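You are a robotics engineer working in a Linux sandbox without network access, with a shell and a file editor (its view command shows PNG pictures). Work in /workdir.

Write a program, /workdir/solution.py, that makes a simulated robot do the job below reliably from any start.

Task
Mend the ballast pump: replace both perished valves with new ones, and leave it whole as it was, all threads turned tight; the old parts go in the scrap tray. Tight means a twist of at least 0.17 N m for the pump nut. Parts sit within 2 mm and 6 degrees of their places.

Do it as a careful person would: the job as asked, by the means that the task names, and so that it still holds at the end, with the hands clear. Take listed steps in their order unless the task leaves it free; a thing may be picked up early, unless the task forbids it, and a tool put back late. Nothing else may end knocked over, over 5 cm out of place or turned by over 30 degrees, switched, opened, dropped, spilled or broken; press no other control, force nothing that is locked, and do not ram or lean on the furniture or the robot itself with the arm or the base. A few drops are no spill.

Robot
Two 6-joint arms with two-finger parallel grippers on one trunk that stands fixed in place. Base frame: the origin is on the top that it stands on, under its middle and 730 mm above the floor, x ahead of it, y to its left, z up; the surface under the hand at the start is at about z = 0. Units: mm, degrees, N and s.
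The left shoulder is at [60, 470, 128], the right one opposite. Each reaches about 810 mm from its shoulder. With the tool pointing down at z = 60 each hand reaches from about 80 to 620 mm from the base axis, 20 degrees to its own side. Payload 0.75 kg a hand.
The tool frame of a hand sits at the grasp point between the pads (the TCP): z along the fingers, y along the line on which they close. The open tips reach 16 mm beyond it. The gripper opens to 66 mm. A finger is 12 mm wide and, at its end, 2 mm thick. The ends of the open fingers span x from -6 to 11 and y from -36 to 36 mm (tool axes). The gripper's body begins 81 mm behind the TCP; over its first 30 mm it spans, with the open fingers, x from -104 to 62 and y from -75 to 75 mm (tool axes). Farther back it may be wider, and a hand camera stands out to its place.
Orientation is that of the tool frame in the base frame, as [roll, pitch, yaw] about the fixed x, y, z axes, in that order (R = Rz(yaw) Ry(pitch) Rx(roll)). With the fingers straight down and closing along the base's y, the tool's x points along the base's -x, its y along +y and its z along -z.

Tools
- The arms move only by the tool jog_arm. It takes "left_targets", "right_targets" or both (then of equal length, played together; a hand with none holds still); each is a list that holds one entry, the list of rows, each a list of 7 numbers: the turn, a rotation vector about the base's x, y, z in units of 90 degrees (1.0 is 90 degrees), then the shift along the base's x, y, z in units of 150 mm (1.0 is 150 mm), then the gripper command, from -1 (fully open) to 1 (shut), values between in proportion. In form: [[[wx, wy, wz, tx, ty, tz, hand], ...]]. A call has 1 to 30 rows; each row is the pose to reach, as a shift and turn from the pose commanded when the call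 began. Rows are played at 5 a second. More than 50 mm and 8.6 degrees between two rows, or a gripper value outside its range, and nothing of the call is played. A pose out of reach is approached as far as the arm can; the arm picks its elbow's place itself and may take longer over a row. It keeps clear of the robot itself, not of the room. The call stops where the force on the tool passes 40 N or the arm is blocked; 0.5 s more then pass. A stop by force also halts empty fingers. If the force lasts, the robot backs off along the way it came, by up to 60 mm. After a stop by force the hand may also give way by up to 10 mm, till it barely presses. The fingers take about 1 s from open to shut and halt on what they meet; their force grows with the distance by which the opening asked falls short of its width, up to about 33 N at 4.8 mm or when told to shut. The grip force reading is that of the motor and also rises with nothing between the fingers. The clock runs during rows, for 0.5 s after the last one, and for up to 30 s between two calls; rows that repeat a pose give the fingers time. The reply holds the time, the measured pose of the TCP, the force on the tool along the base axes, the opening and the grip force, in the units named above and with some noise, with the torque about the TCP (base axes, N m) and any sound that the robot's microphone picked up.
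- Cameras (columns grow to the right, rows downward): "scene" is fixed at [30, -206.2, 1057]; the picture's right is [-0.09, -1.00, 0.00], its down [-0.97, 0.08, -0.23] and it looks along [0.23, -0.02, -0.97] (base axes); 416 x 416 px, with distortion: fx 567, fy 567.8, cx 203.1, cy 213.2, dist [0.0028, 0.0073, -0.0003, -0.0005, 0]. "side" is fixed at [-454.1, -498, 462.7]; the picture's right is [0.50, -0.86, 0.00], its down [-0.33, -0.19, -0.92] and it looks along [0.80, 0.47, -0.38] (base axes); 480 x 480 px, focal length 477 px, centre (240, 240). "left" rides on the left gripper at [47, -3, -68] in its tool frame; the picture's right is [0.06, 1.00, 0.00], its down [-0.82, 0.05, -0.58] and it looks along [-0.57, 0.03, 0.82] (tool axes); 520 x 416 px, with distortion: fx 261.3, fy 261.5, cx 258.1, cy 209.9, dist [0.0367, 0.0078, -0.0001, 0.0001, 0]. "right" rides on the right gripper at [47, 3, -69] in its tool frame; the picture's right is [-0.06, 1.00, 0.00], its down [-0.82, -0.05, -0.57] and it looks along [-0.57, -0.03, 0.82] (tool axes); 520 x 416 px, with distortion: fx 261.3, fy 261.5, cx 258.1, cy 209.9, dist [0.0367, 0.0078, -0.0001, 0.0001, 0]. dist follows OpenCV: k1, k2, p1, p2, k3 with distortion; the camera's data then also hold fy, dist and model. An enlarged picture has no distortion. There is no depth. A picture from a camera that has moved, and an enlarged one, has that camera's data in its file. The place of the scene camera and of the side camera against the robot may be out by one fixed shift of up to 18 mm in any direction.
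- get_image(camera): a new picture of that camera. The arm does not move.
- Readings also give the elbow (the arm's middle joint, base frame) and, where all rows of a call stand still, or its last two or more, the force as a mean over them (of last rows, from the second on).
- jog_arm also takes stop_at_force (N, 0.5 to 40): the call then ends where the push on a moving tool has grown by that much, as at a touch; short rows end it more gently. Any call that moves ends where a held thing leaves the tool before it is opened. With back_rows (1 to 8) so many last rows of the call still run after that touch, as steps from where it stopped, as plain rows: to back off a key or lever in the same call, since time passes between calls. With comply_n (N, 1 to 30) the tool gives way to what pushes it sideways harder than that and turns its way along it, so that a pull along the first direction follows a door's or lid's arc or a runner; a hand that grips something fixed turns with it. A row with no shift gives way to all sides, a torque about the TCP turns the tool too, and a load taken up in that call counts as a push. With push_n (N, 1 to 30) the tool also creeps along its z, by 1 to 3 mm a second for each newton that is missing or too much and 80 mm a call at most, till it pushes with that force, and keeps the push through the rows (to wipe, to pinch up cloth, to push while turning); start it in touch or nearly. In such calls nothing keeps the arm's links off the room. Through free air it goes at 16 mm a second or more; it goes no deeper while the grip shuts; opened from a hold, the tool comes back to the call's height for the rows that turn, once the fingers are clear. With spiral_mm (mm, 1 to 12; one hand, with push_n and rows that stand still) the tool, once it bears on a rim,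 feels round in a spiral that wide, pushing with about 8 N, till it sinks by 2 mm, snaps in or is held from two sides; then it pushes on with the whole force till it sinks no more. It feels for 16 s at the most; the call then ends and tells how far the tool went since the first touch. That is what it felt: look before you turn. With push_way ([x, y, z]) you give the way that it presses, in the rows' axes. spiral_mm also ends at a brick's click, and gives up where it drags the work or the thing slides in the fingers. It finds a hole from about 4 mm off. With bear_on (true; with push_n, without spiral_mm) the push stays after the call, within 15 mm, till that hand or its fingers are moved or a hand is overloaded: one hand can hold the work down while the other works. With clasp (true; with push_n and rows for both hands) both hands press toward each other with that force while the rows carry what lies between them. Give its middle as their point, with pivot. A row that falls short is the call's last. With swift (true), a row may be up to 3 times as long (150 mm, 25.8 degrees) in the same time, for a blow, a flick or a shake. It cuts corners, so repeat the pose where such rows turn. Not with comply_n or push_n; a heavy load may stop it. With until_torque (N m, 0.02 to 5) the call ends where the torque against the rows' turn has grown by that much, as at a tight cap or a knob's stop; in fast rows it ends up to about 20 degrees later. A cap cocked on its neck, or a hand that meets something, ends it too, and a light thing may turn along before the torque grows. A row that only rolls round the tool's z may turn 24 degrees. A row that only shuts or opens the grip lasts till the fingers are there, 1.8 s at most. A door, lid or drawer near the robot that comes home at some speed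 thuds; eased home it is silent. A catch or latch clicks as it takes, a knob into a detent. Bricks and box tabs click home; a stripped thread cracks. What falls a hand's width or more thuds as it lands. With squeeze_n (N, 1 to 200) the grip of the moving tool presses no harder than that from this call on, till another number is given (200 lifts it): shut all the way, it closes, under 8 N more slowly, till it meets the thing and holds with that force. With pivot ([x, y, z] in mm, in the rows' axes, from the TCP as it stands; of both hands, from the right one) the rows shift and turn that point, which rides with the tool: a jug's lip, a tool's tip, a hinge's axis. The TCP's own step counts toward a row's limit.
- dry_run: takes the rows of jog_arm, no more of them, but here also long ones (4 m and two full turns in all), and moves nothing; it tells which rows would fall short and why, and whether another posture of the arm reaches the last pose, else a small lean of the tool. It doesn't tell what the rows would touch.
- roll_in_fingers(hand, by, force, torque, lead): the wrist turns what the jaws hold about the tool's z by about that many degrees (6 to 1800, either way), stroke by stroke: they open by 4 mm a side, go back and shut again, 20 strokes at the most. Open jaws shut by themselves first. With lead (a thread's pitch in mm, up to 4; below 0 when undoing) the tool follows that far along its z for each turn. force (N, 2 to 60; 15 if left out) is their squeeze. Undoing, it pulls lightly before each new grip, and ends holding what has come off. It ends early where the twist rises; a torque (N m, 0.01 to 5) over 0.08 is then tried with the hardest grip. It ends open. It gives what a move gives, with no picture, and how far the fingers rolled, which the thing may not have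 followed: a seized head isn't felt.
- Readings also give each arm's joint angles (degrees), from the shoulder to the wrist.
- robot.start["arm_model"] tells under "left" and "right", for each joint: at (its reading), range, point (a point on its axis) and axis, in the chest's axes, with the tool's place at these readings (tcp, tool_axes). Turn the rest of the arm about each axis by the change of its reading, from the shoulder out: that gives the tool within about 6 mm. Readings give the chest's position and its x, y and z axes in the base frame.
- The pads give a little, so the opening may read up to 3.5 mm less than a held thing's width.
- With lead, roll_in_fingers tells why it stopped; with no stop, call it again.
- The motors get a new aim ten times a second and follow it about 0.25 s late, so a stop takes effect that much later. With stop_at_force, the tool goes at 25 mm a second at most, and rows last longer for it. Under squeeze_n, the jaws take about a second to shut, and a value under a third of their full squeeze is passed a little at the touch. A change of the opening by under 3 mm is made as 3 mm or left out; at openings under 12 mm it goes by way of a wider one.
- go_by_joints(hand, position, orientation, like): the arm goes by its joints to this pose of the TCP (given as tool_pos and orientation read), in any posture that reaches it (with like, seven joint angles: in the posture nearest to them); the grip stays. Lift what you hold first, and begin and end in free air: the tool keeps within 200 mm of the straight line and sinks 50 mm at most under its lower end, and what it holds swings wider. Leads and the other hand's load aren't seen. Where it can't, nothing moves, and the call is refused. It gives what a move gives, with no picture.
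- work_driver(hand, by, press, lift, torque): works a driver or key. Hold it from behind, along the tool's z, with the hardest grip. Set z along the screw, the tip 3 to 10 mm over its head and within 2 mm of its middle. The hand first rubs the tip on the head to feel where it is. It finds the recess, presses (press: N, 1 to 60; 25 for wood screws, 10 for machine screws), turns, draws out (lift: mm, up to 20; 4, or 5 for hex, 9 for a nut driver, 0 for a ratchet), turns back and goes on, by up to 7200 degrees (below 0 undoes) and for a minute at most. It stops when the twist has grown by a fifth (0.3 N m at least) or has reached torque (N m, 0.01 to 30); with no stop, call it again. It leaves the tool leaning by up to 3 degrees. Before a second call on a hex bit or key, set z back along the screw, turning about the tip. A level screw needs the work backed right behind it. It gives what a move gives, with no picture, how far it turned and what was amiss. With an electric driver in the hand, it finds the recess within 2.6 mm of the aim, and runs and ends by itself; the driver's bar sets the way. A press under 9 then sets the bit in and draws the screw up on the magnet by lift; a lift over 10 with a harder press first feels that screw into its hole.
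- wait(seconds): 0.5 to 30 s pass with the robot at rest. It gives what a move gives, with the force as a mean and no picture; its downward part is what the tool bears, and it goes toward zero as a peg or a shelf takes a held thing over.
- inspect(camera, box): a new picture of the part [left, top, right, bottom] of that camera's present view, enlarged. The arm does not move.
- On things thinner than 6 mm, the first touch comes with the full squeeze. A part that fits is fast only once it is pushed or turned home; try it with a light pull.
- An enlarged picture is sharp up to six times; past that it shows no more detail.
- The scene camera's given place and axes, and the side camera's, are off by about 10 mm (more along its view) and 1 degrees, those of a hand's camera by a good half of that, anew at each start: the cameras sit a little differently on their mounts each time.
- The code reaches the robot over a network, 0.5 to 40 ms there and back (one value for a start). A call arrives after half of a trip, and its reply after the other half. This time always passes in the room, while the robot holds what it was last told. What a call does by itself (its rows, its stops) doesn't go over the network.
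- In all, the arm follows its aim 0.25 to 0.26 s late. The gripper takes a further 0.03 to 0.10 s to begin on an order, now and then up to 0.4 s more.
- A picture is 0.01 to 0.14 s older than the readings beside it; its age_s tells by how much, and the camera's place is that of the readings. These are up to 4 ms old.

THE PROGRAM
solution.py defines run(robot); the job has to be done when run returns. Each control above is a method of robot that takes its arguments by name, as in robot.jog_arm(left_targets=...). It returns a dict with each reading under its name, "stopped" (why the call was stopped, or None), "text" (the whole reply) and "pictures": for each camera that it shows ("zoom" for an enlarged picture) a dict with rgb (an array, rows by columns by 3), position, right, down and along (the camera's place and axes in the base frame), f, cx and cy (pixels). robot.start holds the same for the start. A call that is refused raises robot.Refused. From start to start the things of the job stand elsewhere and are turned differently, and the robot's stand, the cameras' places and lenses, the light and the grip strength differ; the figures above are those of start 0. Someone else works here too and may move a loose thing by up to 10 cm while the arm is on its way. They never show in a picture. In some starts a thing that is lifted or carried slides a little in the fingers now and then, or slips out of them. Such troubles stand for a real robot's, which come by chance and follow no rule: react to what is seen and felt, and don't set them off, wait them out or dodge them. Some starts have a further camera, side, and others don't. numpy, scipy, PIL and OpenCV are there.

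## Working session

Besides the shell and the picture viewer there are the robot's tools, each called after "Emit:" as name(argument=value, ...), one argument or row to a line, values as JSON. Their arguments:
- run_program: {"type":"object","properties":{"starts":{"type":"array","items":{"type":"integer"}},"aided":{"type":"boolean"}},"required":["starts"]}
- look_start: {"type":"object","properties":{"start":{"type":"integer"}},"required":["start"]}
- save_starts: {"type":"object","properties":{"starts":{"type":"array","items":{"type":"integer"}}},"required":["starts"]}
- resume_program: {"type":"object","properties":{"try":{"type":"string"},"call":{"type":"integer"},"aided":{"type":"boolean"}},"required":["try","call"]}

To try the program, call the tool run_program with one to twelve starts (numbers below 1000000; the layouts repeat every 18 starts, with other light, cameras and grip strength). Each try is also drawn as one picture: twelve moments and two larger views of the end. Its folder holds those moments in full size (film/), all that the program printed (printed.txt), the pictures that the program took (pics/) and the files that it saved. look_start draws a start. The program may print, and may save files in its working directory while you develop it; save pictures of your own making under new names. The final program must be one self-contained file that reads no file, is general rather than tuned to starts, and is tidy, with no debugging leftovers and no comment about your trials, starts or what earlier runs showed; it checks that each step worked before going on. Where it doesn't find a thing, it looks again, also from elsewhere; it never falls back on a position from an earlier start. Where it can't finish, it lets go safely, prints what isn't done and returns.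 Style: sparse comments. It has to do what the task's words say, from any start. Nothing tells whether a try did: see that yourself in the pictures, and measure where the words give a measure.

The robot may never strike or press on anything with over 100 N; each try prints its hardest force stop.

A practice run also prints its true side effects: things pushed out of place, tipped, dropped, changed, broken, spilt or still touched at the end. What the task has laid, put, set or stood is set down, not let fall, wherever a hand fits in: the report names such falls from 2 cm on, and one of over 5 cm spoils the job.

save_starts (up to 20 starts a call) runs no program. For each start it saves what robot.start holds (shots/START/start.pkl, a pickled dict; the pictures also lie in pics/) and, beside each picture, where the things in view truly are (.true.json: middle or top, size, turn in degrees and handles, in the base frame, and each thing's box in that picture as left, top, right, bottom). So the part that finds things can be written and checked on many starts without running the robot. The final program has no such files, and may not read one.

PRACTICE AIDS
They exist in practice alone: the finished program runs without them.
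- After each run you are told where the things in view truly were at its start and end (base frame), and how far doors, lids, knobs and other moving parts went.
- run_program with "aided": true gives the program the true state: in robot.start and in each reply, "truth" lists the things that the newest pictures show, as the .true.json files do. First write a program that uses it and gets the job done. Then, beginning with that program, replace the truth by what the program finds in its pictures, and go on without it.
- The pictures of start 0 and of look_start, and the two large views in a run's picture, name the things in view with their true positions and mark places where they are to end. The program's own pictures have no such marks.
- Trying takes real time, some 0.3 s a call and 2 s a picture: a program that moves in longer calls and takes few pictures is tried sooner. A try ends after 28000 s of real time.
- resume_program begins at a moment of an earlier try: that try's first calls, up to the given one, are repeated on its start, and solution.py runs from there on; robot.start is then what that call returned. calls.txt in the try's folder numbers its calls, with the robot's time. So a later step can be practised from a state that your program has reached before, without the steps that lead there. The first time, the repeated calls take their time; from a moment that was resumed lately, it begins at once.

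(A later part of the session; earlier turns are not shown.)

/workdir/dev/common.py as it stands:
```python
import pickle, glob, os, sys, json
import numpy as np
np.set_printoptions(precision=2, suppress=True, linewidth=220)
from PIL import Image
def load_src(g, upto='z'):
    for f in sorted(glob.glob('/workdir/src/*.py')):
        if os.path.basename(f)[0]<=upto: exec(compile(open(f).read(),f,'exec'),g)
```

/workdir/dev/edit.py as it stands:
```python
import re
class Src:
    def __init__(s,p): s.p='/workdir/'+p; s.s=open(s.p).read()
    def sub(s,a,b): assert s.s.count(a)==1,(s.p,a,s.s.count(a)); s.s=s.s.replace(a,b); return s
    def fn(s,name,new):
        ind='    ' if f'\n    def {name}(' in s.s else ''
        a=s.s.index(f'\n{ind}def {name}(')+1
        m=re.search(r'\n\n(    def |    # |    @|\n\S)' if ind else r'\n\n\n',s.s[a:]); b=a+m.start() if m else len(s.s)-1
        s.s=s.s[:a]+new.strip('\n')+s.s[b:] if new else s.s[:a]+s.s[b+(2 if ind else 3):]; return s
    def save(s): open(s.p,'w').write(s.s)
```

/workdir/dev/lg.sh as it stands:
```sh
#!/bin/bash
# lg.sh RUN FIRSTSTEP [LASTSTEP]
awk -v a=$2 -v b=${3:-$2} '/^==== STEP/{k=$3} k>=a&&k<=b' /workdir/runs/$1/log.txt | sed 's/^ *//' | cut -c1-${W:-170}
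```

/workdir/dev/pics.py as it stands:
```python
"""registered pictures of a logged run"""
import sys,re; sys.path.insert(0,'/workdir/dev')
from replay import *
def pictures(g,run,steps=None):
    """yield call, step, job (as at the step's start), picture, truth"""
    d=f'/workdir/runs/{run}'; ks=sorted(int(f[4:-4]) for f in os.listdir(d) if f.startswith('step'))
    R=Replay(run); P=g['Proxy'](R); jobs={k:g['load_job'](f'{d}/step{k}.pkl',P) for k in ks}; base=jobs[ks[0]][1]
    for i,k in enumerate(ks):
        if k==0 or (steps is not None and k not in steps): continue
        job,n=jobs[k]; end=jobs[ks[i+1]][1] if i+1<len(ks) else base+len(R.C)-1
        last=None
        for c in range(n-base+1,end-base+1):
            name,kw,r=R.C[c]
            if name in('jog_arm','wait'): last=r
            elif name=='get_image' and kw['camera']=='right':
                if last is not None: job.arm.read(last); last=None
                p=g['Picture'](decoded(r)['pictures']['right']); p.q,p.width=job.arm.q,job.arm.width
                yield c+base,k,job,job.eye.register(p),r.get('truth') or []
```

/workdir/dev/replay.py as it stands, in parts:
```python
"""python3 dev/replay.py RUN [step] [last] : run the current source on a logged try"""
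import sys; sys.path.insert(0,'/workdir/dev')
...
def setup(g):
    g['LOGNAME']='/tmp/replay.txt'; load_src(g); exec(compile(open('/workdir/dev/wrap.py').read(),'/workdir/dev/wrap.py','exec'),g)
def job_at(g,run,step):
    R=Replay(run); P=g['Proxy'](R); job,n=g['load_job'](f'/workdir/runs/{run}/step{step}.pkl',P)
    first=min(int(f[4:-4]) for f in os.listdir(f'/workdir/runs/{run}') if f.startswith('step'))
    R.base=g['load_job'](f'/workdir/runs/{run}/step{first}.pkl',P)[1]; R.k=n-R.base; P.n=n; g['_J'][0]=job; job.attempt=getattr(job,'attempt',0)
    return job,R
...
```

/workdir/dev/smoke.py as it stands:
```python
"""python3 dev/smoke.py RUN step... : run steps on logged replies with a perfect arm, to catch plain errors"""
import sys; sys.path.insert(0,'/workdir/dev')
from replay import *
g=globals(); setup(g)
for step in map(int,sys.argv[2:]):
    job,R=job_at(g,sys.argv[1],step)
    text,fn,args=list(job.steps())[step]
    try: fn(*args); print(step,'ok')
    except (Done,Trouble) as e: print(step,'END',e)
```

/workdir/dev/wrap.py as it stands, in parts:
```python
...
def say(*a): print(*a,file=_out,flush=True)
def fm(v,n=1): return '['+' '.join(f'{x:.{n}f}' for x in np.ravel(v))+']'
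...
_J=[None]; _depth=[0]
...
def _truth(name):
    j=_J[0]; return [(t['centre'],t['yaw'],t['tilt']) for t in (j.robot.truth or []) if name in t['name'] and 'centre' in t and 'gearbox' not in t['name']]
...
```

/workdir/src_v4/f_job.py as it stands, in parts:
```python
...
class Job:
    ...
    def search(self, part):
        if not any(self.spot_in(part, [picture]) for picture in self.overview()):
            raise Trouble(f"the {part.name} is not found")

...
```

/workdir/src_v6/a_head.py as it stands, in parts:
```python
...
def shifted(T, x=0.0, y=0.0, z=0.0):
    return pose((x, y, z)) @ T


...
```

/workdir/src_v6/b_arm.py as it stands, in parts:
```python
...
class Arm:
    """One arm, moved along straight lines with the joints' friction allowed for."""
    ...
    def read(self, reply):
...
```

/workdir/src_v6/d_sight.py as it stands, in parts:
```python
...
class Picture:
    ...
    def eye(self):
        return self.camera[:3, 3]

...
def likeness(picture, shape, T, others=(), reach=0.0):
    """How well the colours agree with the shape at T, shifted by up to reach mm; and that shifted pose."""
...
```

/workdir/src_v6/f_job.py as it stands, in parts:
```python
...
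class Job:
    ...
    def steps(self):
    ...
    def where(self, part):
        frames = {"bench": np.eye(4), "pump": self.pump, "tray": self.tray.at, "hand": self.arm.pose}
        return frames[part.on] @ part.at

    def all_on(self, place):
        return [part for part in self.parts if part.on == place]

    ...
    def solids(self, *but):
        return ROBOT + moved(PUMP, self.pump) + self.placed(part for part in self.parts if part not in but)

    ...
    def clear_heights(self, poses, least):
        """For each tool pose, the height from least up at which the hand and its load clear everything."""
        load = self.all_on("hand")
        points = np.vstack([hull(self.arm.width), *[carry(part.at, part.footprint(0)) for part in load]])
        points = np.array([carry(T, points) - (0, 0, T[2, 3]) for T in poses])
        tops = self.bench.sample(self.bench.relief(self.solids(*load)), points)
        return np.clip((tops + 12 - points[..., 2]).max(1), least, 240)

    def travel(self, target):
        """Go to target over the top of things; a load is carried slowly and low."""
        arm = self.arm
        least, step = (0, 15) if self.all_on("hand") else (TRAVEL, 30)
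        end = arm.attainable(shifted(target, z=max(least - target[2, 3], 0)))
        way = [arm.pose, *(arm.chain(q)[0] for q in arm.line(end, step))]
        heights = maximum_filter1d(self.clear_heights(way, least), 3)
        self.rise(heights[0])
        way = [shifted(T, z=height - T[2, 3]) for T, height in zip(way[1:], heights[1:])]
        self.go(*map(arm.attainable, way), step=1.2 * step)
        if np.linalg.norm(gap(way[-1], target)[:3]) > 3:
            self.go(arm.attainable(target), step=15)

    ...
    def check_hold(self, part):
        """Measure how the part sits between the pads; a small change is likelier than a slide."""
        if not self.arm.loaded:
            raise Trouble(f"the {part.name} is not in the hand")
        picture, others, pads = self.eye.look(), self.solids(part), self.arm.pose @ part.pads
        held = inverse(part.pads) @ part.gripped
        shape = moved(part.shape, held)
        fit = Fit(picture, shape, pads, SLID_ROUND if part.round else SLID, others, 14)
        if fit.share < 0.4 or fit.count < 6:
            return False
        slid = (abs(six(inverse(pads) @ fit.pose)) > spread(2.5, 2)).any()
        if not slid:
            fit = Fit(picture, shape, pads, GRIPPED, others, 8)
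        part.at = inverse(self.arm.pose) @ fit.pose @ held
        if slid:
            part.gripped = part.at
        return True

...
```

View /tmp/show.png

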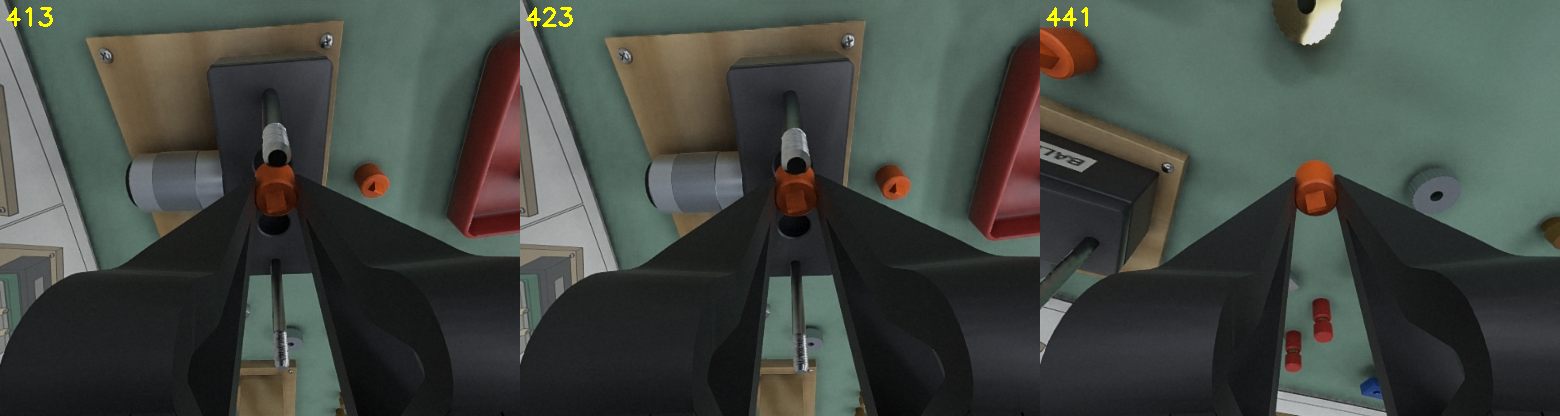

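```bash
cd /workdir && cat > /tmp/lk.py <<'E'
import sys; sys.path.insert(0,'/workdir/dev')
from replay import *
g=globals(); setup(g)
f0=Job.check_hold
def ch(s,part):
    look=s.eye.look; pics=[]
    def l(*a): p=look(*a); pics.append(p); return p
    s.eye.look=l
    try: r=f0(s,part)
    finally: del s.eye.look
    T=s.where(part); o=s.solids(part)
    print(run,s.robot.n,part.name,r,'%.2f'%likeness(pics[0],part.shape,T,o)[0],'off z4/-4/8: %.2f %.2f %.2f'%tuple(likeness(pics[0],part.shape,shifted(T,z=z),o)[0] for z in(4,-4,8)))
    return r
Job.check_hold=ch
for run in ('030_start117','030_start110','030_start125'):
  for step in (8,9,13):
    job,R=job_at(g,run,step)
    text,fn,args=list(job.steps())[step]
    try: fn(*args)
    except (Done,Trouble) as e: print(step,'END',e)
E
python3 /tmp/lk.py; grep -h "fit #.* n [0-9] \|fit #.* n 1[0-2] " runs/030*/log.txt | awk '{print $3,$7}' | sort | uniq -c
```

```text
8 END log ended
9 END log ended
13 END the fingers met something
8 END log ended
9 END log ended
13 END log ended
8 END the fingers met something
9 END log ended
13 END log ended
     19 orange 0
      6 orange 10
      3 orange 11
      7 orange 12
      1 orange 8
      2 orange 9
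      2 red 0
      1 red 11
      1 red 5
      1 red 9
     10 steel 0
      4 steel 10
      3 steel 11
      2 steel 7
      1 steel 8
      2 steel 9
      1 white 0
      1 white 9
      6 wood 0
      3 wood 12
      2 wood 4
      1 wood 9
```

```bash
cd /workdir && python3 - <<'E'
p='dev/replay.py'; s=open(p).read()
s=s.replace("R.base=g['load_job'](f'/workdir/runs/{run}/step{first}.pkl',P)[1];","R.base=g['load_job'](f'/workdir/runs/{run}/step{first}.pkl',P)[1]*(first>0);")
open(p,'w').write(s)
p='dev/pics.py'; s=open(p).read()
s=s.replace("base=jobs[ks[0]][1]","base=jobs[ks[0]][1]*(ks[0]>0)")
open(p,'w').write(s)
E
python3 /tmp/lk.py
```

```text
030_start117 413 new valve True 0.52 off z4/-4/8: 0.44 0.54 0.37
030_start117 423 new valve False 0.55 off z4/-4/8: 0.47 0.58 0.40
8 END the new valve is not seen in the hand
030_start117 557 new valve True 0.38 off z4/-4/8: 0.30 0.35 0.24
030_start117 745 nut True 0.38 off z4/-4/8: 0.40 0.34 0.39
030_start110 391 new valve True 0.44 off z4/-4/8: 0.35 0.40 0.29
030_start110 426 new valve True 0.55 off z4/-4/8: 0.50 0.55 0.45
030_start110 433 new valve True 0.58 off z4/-4/8: 0.52 0.59 0.46
030_start110 588 nut True 0.41 off z4/-4/8: 0.46 0.36 0.44
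030_start125 404 new valve True 0.42 off z4/-4/8: 0.37 0.41 0.31
030_start125 418 new valve True 0.46 off z4/-4/8: 0.40 0.44 0.33
030_start125 477 new valve True 0.46 off z4/-4/8: 0.41 0.44 0.32
030_start125 488 new valve True 0.40 off z4/-4/8: 0.36 0.38 0.29
030_start125 677 nut True 0.44 off z4/-4/8: 0.43 0.40 0.43
```

```bash
cd /workdir && python3 - <<'E'
import sys; sys.path.insert(0,'dev')
from edit import Src
Src('src/f_job.py').sub('''        if fit.share < 0.4 or fit.count < 6:
            return False
''','''        if fit.share < 0.4 or fit.count < 6:
            return part.round and likeness(picture, shape, pads, others)[0] > 0.25
''').save()
E
cat > dev/dips.py <<'E'
import sys,re,glob,numpy as np
for run in sorted(sum([glob.glob(f'/workdir/runs/{a}*') for a in sys.argv[1:]],[])):
    L=[l.strip() for l in open(run+'/log.txt')]; st=None; P=[]; out=[]; step=0
    for s in L:
        if s.startswith('==== STEP'): step=int(s.split()[2])
        if s.startswith('> mount'): st='m'
        elif st=='m' and s.startswith('= take'): st='c'; P=[]
        elif st=='c' and s.startswith('#'): P.append(np.array(re.search(r'\[(.*?)\]',s).group(1).split(),float))
        elif st=='c' and s.startswith('> check_hold'):
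            st=None; P=np.array(P); near=P[np.hypot(*(P[:,:2]-P[-1,:2]).T)<15]
            out.append(f'{step}:{near[0,2]-P[-1,2]-10:.0f}/{near[:,2].min()-P[-1,2]:.0f}')
    print(run[-12:],' '.join(out))
E
python3 dev/dips.py 030
```

```text
030_start108 8:-8/0 9:6/0 10:-10/0 11:-10/-0 12:-6/0 13:-6/0 14:-6/0
030_start109 8:-7/0 9:49/0 10:-12/-2 11:-13/-3 12:-6/0 13:-10/0 14:-16/-6
030_start110 8:-6/0 9:50/0 10:-13/-3 11:-9/0 12:-14/-4 13:-10/-0 14:-14/-4
030_start111 8:-8/0 9:-7/0 10:-16/-6 11:-14/-4 12:-15/-5 13:-12/-2 14:-5/0
030_start112 8:-8/0 9:-13/-3 10:-7/0 11:-13/-3 12:-18/-8 13:-10/0 14:-9/0
030_start115 8:45/0 9:-10/0 10:-17/-7 11:-10/0 12:-11/-1 13:-10/0 14:-11/-1
030_start117 8:-5/0 8:-10/0 8:-3/0 9:-9/0 10:-16/-6 11:-15/-5 12:-8/0 13:-6/0 14:-19/-9
030_start120 8:-10/-0 9:-2/0 10:-11/-1 11:-14/-4 12:-7/0 13:-14/-4 14:-11/-1
030_start123 8:-10/-0 9:-5/0 10:-12/-2 11:-5/0 12:-14/-4 13:-2/0 14:-8/0
030_start125 8:-5/0 9:29/0 10:-8/0 11:-10/0 12:-16/-6 13:-16/-6 14:-7/0
/030_start13 8:40/0 9:-11/-1 10:-16/-6 11:-11/-1 12:-10/0 13:-13/-3 14:-18/-8
/030_start96 8:2/0 9:48/0 10:-8/0 11:-8/0 12:-12/-2 13:-13/-3 14:-10/0
```

```bash
cd /workdir && dev/lg.sh 030_start117 14 | sed -n '/= take/,/check_hold/p' | head -14; dev/lg.sh 030_start112 12 | sed -n '/= take/,/check_hold/p' | head -12; dev/lg.sh 030_start13 14 | sed -n '/= take/,/check_hold/p' | head -12; cat dev/jt.py
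```

```text
= take nut upright hand [-0.2 0.0 17.5] t[0.0 0.0] y45.0  cpu 1.0 
#864 1256.2s [-181.4 -114.2 51.7] t[-0.5 -0.2] y-114.7 j6 15.8/16.9 F [-0.1 -0.1 -6.5] T 0.04 w 23.1 32.9  
#865 1261.4s [0.4 44.8 124.8] t[-0.1 -0.8] y-120.5 j6 0.1/0.4 F [-4.4 -8.3 -2.6] T -0.01 w 23.1 33.0  
#866 1262.7s [0.0 45.5 141.3] t[-0.0 -0.0] y-120.0 j6 -0.5/-0.3 F [-0.3 -0.4 -4.3] T -0.02 w 23.1 33.1  
#867 1263.8s [0.8 45.5 133.8] t[0.0 0.3] y-120.1 j6 -0.6/-0.4 F [0.1 1.1 2.5] T -0.00 w 23.1 32.5  
> check_hold nut
= take clamp bar upright hand [3.1 0.0 17.5] t[0.0 0.0] y-90.0  cpu 2.0 
#574 845.5s [-83.7 -162.9 52.1] t[-0.4 -0.3] y-121.4 j6 12.5/12.9 F [0.2 -0.3 -6.2] T 0.04 w 18.9 33.2  
#575 850.1s [-0.3 4.3 125.7] t[-0.3 -0.4] y-90.1 j6 -21.5/-21.3 F [-3.2 -7.2 -2.6] T -0.02 w 18.9 33.2  
#576 851.2s [-0.1 3.0 139.1] t[-0.1 -0.4] y-90.0 j6 -21.5/-21.4 F [-0.2 -0.1 -5.5] T -0.01 w 18.9 33.3  
#577 852.4s [0.5 4.2 133.9] t[0.2 0.2] y-90.0 j6 -21.5/-21.6 F [0.4 1.3 3.0] T 0.00 w 18.9 33.3  
> check_hold clamp bar
= take nut upright hand [-0.4 0.0 19.5] t[0.0 0.0] y45.0  cpu 1.0 
#776 1184.1s [-174.8 -161.3 53.3] t[-0.1 -0.3] y-116.0 j6 6.9/7.1 F [1.2 -0.7 -6.1] T 0.00 w 23.1 33.0  
#777 1189.7s [-2.2 44.7 126.6] t[-0.7 -0.7] y-119.7 j6 0.6/1.0 F [-6.4 -9.0 -2.2] T 0.00 w 23.1 33.5  
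#778 1191.1s [-1.0 45.9 139.9] t[-0.3 -0.3] y-120.2 j6 1.1/1.3 F [-0.2 0.7 -3.8] T 0.02 w 23.1 33.5  
#779 1192.2s [-0.2 44.7 134.1] t[0.2 -0.0] y-119.8 j6 0.7/0.8 F [6.3 11.4 1.3] T -0.01 w 23.1 32.6  
> check_hold nut
"""python3 dev/jt.py RUN step a b : joint-space view of calls a..b (replay with the run's own solution)"""
import sys; sys.path.insert(0,'/workdir/dev')
from replay import *
g=globals(); setup(g)
run_,step,a,b=sys.argv[1],*map(int,sys.argv[2:5])
job,R=job_at(g,run_,step)
jog=Arm.jog
def J(s,aims,**o):
    q0,sag=s.q,s.sag; r=jog(s,aims,**o); n=R.k+R.base
    if a<=n<=b: print(n,'aim-q0',fm((aims[-1]-q0)/DEG,2),'dq',fm((s.q-q0)/DEG,2),'lag',fm((s.q-aims[-1])/DEG,2),'sag',fm(sag/DEG,2))
    if n>b: raise Done()
    return r
Arm.jog=J
try:
    for k,(text,fn,args) in enumerate(job.steps()):
        if k>=step: job.persist(fn,args)
except Done: pass
```

```bash
cd /workdir && for f in $(grep -l "held thing left" runs/0*/log.txt); do grep -B2 -m3 "^ *#.*held thing left" $f | grep "#" | sed 's/^ *//; s/ t\[[^]]*\]//; s/ j6.*F/ F/; s/T .*stopped in//; s/(right.*//' | tr '\n' '|'; echo " $(basename $(dirname $f)) $(grep -A1 "^ *#.*held thing left" $f | grep -m1 -o 'TROUBLE in [a-z_]*') $(grep -m1 "^EXAM" $f | cut -c1-110)"; done; grep -c "does not come along\|is not in the hand" runs/02[0-9]*/log.txt runs/03*/log.txt | grep -v ":0"
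```

```text
#212 370.9s [0.2 3.4 108.5] y-90.2 F [1.1 0.0 -4.8] M [0.19 -0.09 0.00] w 18.9 33.3  |#213 372.5s [0.7 4.6 117.9] y-89.8 F [-0.3 -1.1 -5.3] M [0.15 -0.15 -0.03] w 18.9 32.6  |#214 374.0s [0.5 4.7 128.2] y-89.8 F [1.4 3.9 0.9] M [-0.18 0.04 0.03] w 0.0 23.7  stopped in row 4 | 015_start14 TROUBLE in take 
#580 879.3s [89.4 -111.3 25.9] y-120.3 F [-1.0 -0.3 -5.0] T -0.03 w 18.9 33.0  |#581 881.2s [89.3 -111.3 71.0] y-120.2 F [-2.0 -2.4 -2.2]  row 5 | 017_start13 TROUBLE in mount 
#209 380.3s [0.1 2.0 107.5] y-89.9 F [-0.3 0.4 -4.5] T -0.03 w 18.8 33.5  |#210 381.8s [0.3 2.9 117.7] y-90.1 F [0.4 1.3 -4.2] T 0.04 w 18.8 33.1  |#211 383.7s [0.0 2.4 127.3] y-90.1 F [-0.2 -1.9 -0.7]  row 5 |#236 413.0s [1.2 4.3 154.6] y-89.7 F [0.0 0.3 -4.4] T 0.00 w 18.8 32.3  |#237 415.7s [-170.1 -115.5 163.3] y-91.2 F [0.1 -2.9 -2.1]  row 9 |#306 509.6s [1.9 5.0 154.7] y-90.1 F [0.4 0.4 -3.9] T -0.01 w 41.2 32.6  |#307 512.8s [118.1 118.2 139.2] y-30.8 F [6.3 12.1 2.1]  row 11 | 020_start8 TROUBLE in take 
#651 999.5s [1.0 -44.8 113.7] y42.1 F [1.1 2.9 0.3] T -0.03 w 23.0 32.8  |#652 1004.1s [-0.3 -60.9 112.8] y-92.8 F [0.2 -0.6 1.7]  row 12 |#699 1084.1s [0.6 -45.0 112.9] y41.8 F [1.1 -0.2 0.0] T -0.01 w 23.4 33.3  |#700 1087.6s [1.5 -60.0 114.2] y-106.1 F [-0.5 -2.6 3.3]  row 13 |#720 1111.9s [0.1 -45.2 111.7] y42.7 F [-0.6 4.0 -0.4] T -0.13 w 23.4 33.0  |#721 1115.1s [6.9 -60.7 112.2] y-87.4 F [0.0 -1.0 1.7]  row 12 | 027_start11  EXAM #685 nut near [220 -145 89] -> ('upright', 'pump', '[220.1 -144.9 96.1] t[-0.0 0.0] y-0.1') [([60.0, -269
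#586 877.5s [-196.9 -86.3 27.0] y-120.8 F [-0.3 -0.5 -6.1] T -0.04 w 18.9 32.7  |#587 879.4s [-196.8 -84.8 53.5] y-120.6 F [-1.2 -1.9 -0.8]  row 4 | 027_start13 TROUBLE in mount 
#757 1138.1s [0.9 -45.0 112.5] y43.6 F [-1.8 -1.6 0.3] T 0.00 w 22.9 33.2  |#758 1141.0s [6.8 -59.9 112.9] y-71.0 F [0.5 0.2 0.0]  row 12 |#809 1224.1s [0.3 -45.8 112.5] y41.6 F [1.5 0.2 -0.5] T -0.04 w 22.9 33.1  |#810 1227.5s [9.3 -57.8 114.5] y-71.6 F [-0.1 0.0 0.1]  row 11 |#830 1251.3s [1.4 -44.8 113.2] y43.1 F [0.7 -0.3 -0.1] T 0.01 w 22.9 32.9  |#831 1255.1s [3.1 -61.4 113.6] y-99.7 F [-1.1 -2.3 2.8]  row 13 | 027_start14  EXAM #792 nut near [232 -151 89] -> ('upright', 'pump', '[231.6 -150.9 95.8] t[-0.2 0.0] y-1.0') [([62.0, -253
#720 1080.2s [0.3 -45.2 111.9] y36.4 F [1.9 3.9 0.8] T -0.01 w 23.0 32.9  |#721 1084.4s [2.3 -60.9 112.1] y-87.9 F [-0.7 -0.1 0.9]  row 12 |#770 1166.6s [0.7 -45.1 112.0] y36.5 F [1.4 0.8 -0.8] T -0.02 w 23.0 33.1  |#771 1170.6s [5.9 -59.0 114.1] y-94.4 F [2.1 2.6 6.5]  row 12 | 027_start2  EXAM #408 new valve near [309 -114 38] -> ('upright', 'pump', '[308.7 -113.6 48.2] t[-0.2 0.1] y0.1') [([312.0
#763 1128.6s [1.5 -44.5 113.8] y43.6 F [2.6 4.0 4.7] T 0.05 w 22.9 32.9  |#764 1131.5s [14.7 -51.7 114.2] y-43.8 F [-0.1 1.6 2.0]  row 8 |#784 1155.0s [0.6 -45.1 109.4] y43.3 F [1.1 1.1 -0.3] T 0.01 w 23.0 33.0  |#785 1160.2s [-1.0 -63.1 110.3] y-112.4 F [0.0 -1.7 3.6]  row 14 |#836 1242.2s [0.7 -45.0 112.5] y44.1 F [-0.6 -0.9 0.7] T 0.03 w 23.4 33.6  |#837 1245.8s [-0.5 -60.6 113.7] y-109.4 F [-0.2 -1.5 3.2]  row 14 | 027_start5  EXAM #819 nut near [222 -144 89] -> ('upright', 'pump', '[221.9 -144.1 95.9] t[-0.2 0.1] y0.1') [([93.0, -269.
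#811 1225.4s [1.0 -44.6 114.6] y47.0 F [0.9 4.9 -0.6] T -0.01 w 23.2 32.9  |#812 1231.1s [-15.3 -47.3 114.5] y173.4 F [-0.7 -0.7 2.9]  row 20 |#854 1299.1s [0.3 -45.6 113.0] y47.3 F [1.5 0.8 -0.1] T 0.05 w 23.2 32.7  |#855 1301.9s [8.9 -58.4 113.3] y-62.0 F [0.2 1.0 0.6]  row 11 |#905 1381.7s [0.7 -45.0 111.4] y46.9 F [1.6 0.1 0.4] T 0.02 w 23.2 32.8  |#906 1385.7s [7.5 -58.6 113.7] y-85.6 F [-1.0 -1.7 3.7]  row 12 | 027_start8  EXAM #515 valve plate near [324 21 -1] -> ('upright', 'bench', '[324.7 20.2 7.0] t[0.0 0.0] y60.4') [([339.0, 
#554 830.5s [-111.3 -62.4 31.6] y-88.8 F [-0.4 2.0 -6.1] T -0.00 w 41.4 32.2  |#555 832.4s [-110.7 -61.7 57.3] y-88.3 F [-1.0 0.5 0.3]  row 4 | 028_start104 TROUBLE in mount EXAM #566 pump head near [121 -169 0] -> ('upright', 'bench', '[120.2 -172.0 11.0] t[0.0 0.0] y7.2') [([102.0,
#268 455.7s [1.4 4.6 131.1] y-90.2 F [-0.3 -1.7 -5.5] T 0.03 w 41.6 33.1  |#269 459.6s [-110.5 69.7 57.2] y-120.2 F [0.8 3.0 0.8]  row 15 |#588 897.1s [0.7 3.1 130.7] y-89.8 F [-0.7 -1.3 0.3] T -0.04 w 41.4 32.7  |#589 898.2s [-0.1 2.1 128.3] y-89.7 F [-2.6 -4.5 -1.2] T 0.00 w 41.4 32.3  |#590 900.0s [0.5 3.4 130.8] y-89.7 F [-0.3 -1.6 -0.7]  row 3 | 028_start13 TROUBLE in set_down EXAM #279 pump head near [205 -29 0] -> ('upright', 'bench', '[237.6 -48.3 11.0] t[0.0 0.0] y-20.6') [([233.0,
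#262 436.7s [0.1 2.4 91.7] y-89.8 F [4.4 6.7 -7.9] T 0.00 w 41.6 32.6  |#263 438.7s [-0.1 2.6 102.5] y-89.8 F [3.3 7.8 -9.3] T 0.06 w 41.6 32.8  |#264 440.9s [-1.1 -0.2 115.3] y-89.8 F [-0.8 -0.9 -0.4]  row 7 | 028_start96 TROUBLE in take EXAM #274 pump head near [278 -107 0] -> ('upright', 'pump', '[279.0 -103.8 69.3] t[-0.2 -0.1] y-0.5') [([261.
#98 179.7s [-36.0 -73.8 118.2] y-5.6 F [2.5 2.8 -0.2]  row 6 | 030_start13 TROUBLE in set_down EXAM #113 nut near [282 -169 0] -> ('upright', 'bench', '[292.2 -186.4 6.7] t[0.0 0.0] y-38.0') [([320.0, -55.
runs/020_start11/log.txt:4
runs/020_start16/log.txt:4
runs/020_start17/log.txt:4
runs/020_start2/log.txt:4
runs/020_start5/log.txt:2
runs/028_start13/log.txt:6
```

```bash
cd /workdir && python3 - <<'E'
import sys; sys.path.insert(0,'dev')
from edit import Src
Src('src/f_job.py').sub('''        heights = maximum_filter1d(self.clear_heights(way, least), 3)
''','''        heights = self.clear_heights(way, least)
        heights[-1] = max(heights[-1], target[2, 3])
        heights = maximum_filter1d(heights, 3)
''').sub('tops + 12 - points','tops + 14 - points').save()
E
cat > dev/x3.py <<'E'
# practice only: let parts go at a random moment of a lift or carry
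import random
_rng=random.Random(); _drop={'in':None,'n':0,'done':set()}
_take0=Job.take
def _take(s,part,grasp=None):
    key=(id(part),part.on)
    if part.on!='hand':
        _drop['in']=None
        if key not in _drop['done'] and _drop['n']<globals().get('MOSTDROPS',4) and _rng.random()<globals().get('ODDS',lambda s,p:0.3)(s,part):
            _drop['in']=_rng.choice([_rng.randrange(6,16),_rng.randrange(8,38)])+(12 if part.on=='pump' and part in s.stack[:2] and _rng.random()<.7 else 0)
        _drop['done'].add(key)
    return _take0(s,part,grasp)
Job.take=_take
_jog1=Arm.jog
def _dropjog(s,aims,**o):
    j=_J[0]
    if j is None or s is not j.arm or not j.all_on('hand') or not s.loaded or _drop['in'] is None: return _jog1(s,aims,**o)
    moving=[k for k in range(len(aims)) if k==0 or np.abs(aims[k]-aims[k-1]).max()>1e-9]
    if _drop['in']>=len(moving): _drop['in']-=len(moving); return _jog1(s,aims,**o)
    k=_drop['in']; _drop['in']=None; _drop['n']+=1; part=j.all_on('hand')[0]; real=s.robot; w=s.width
    class Shim:
        Refused=real.Refused
        def jog_arm(_,**kw):
            rows=kw['right_targets'][0]; n=len(rows)-len(aims)+k; rows=(rows+rows[-1:]*3)[:min(n+3,30)]
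            for r in range(n,len(rows)): rows[r]=rows[r][:6]+[1-2*min(w+7,66)/66]
            real.jog_arm(right_targets=[rows]); r=real.jog_arm(right_targets=[[[0]*6+[1]]*3]); real.wait(seconds=1.5)
            return {**r,'stopped':'injected: the thing left'}
        def go_by_joints(_,**kw): return real.go_by_joints(**kw)
    s.robot=Shim()
    try: r=_jog1(s,aims,**o)
    finally: s.robot=real
    real.get_image(camera='scene')
    say('SLID DROPPED',part.name,'#%d'%real.n,'at',fm(j.where(part)[:3,3],0),_truth(part.name))
    return r
Arm.jog=_dropjog
E
./mk.sh dev/x3.py 'ODDS=lambda s,p: 0.4 if p in s.stack else 0.25' 'MOSTDROPS=4' && python3 dev/smoke.py 030_start110 1 5 8 10 13
```

```text
1 ok
5 ok
8 ok
10 ok
13 END the pump does not look as it should
```

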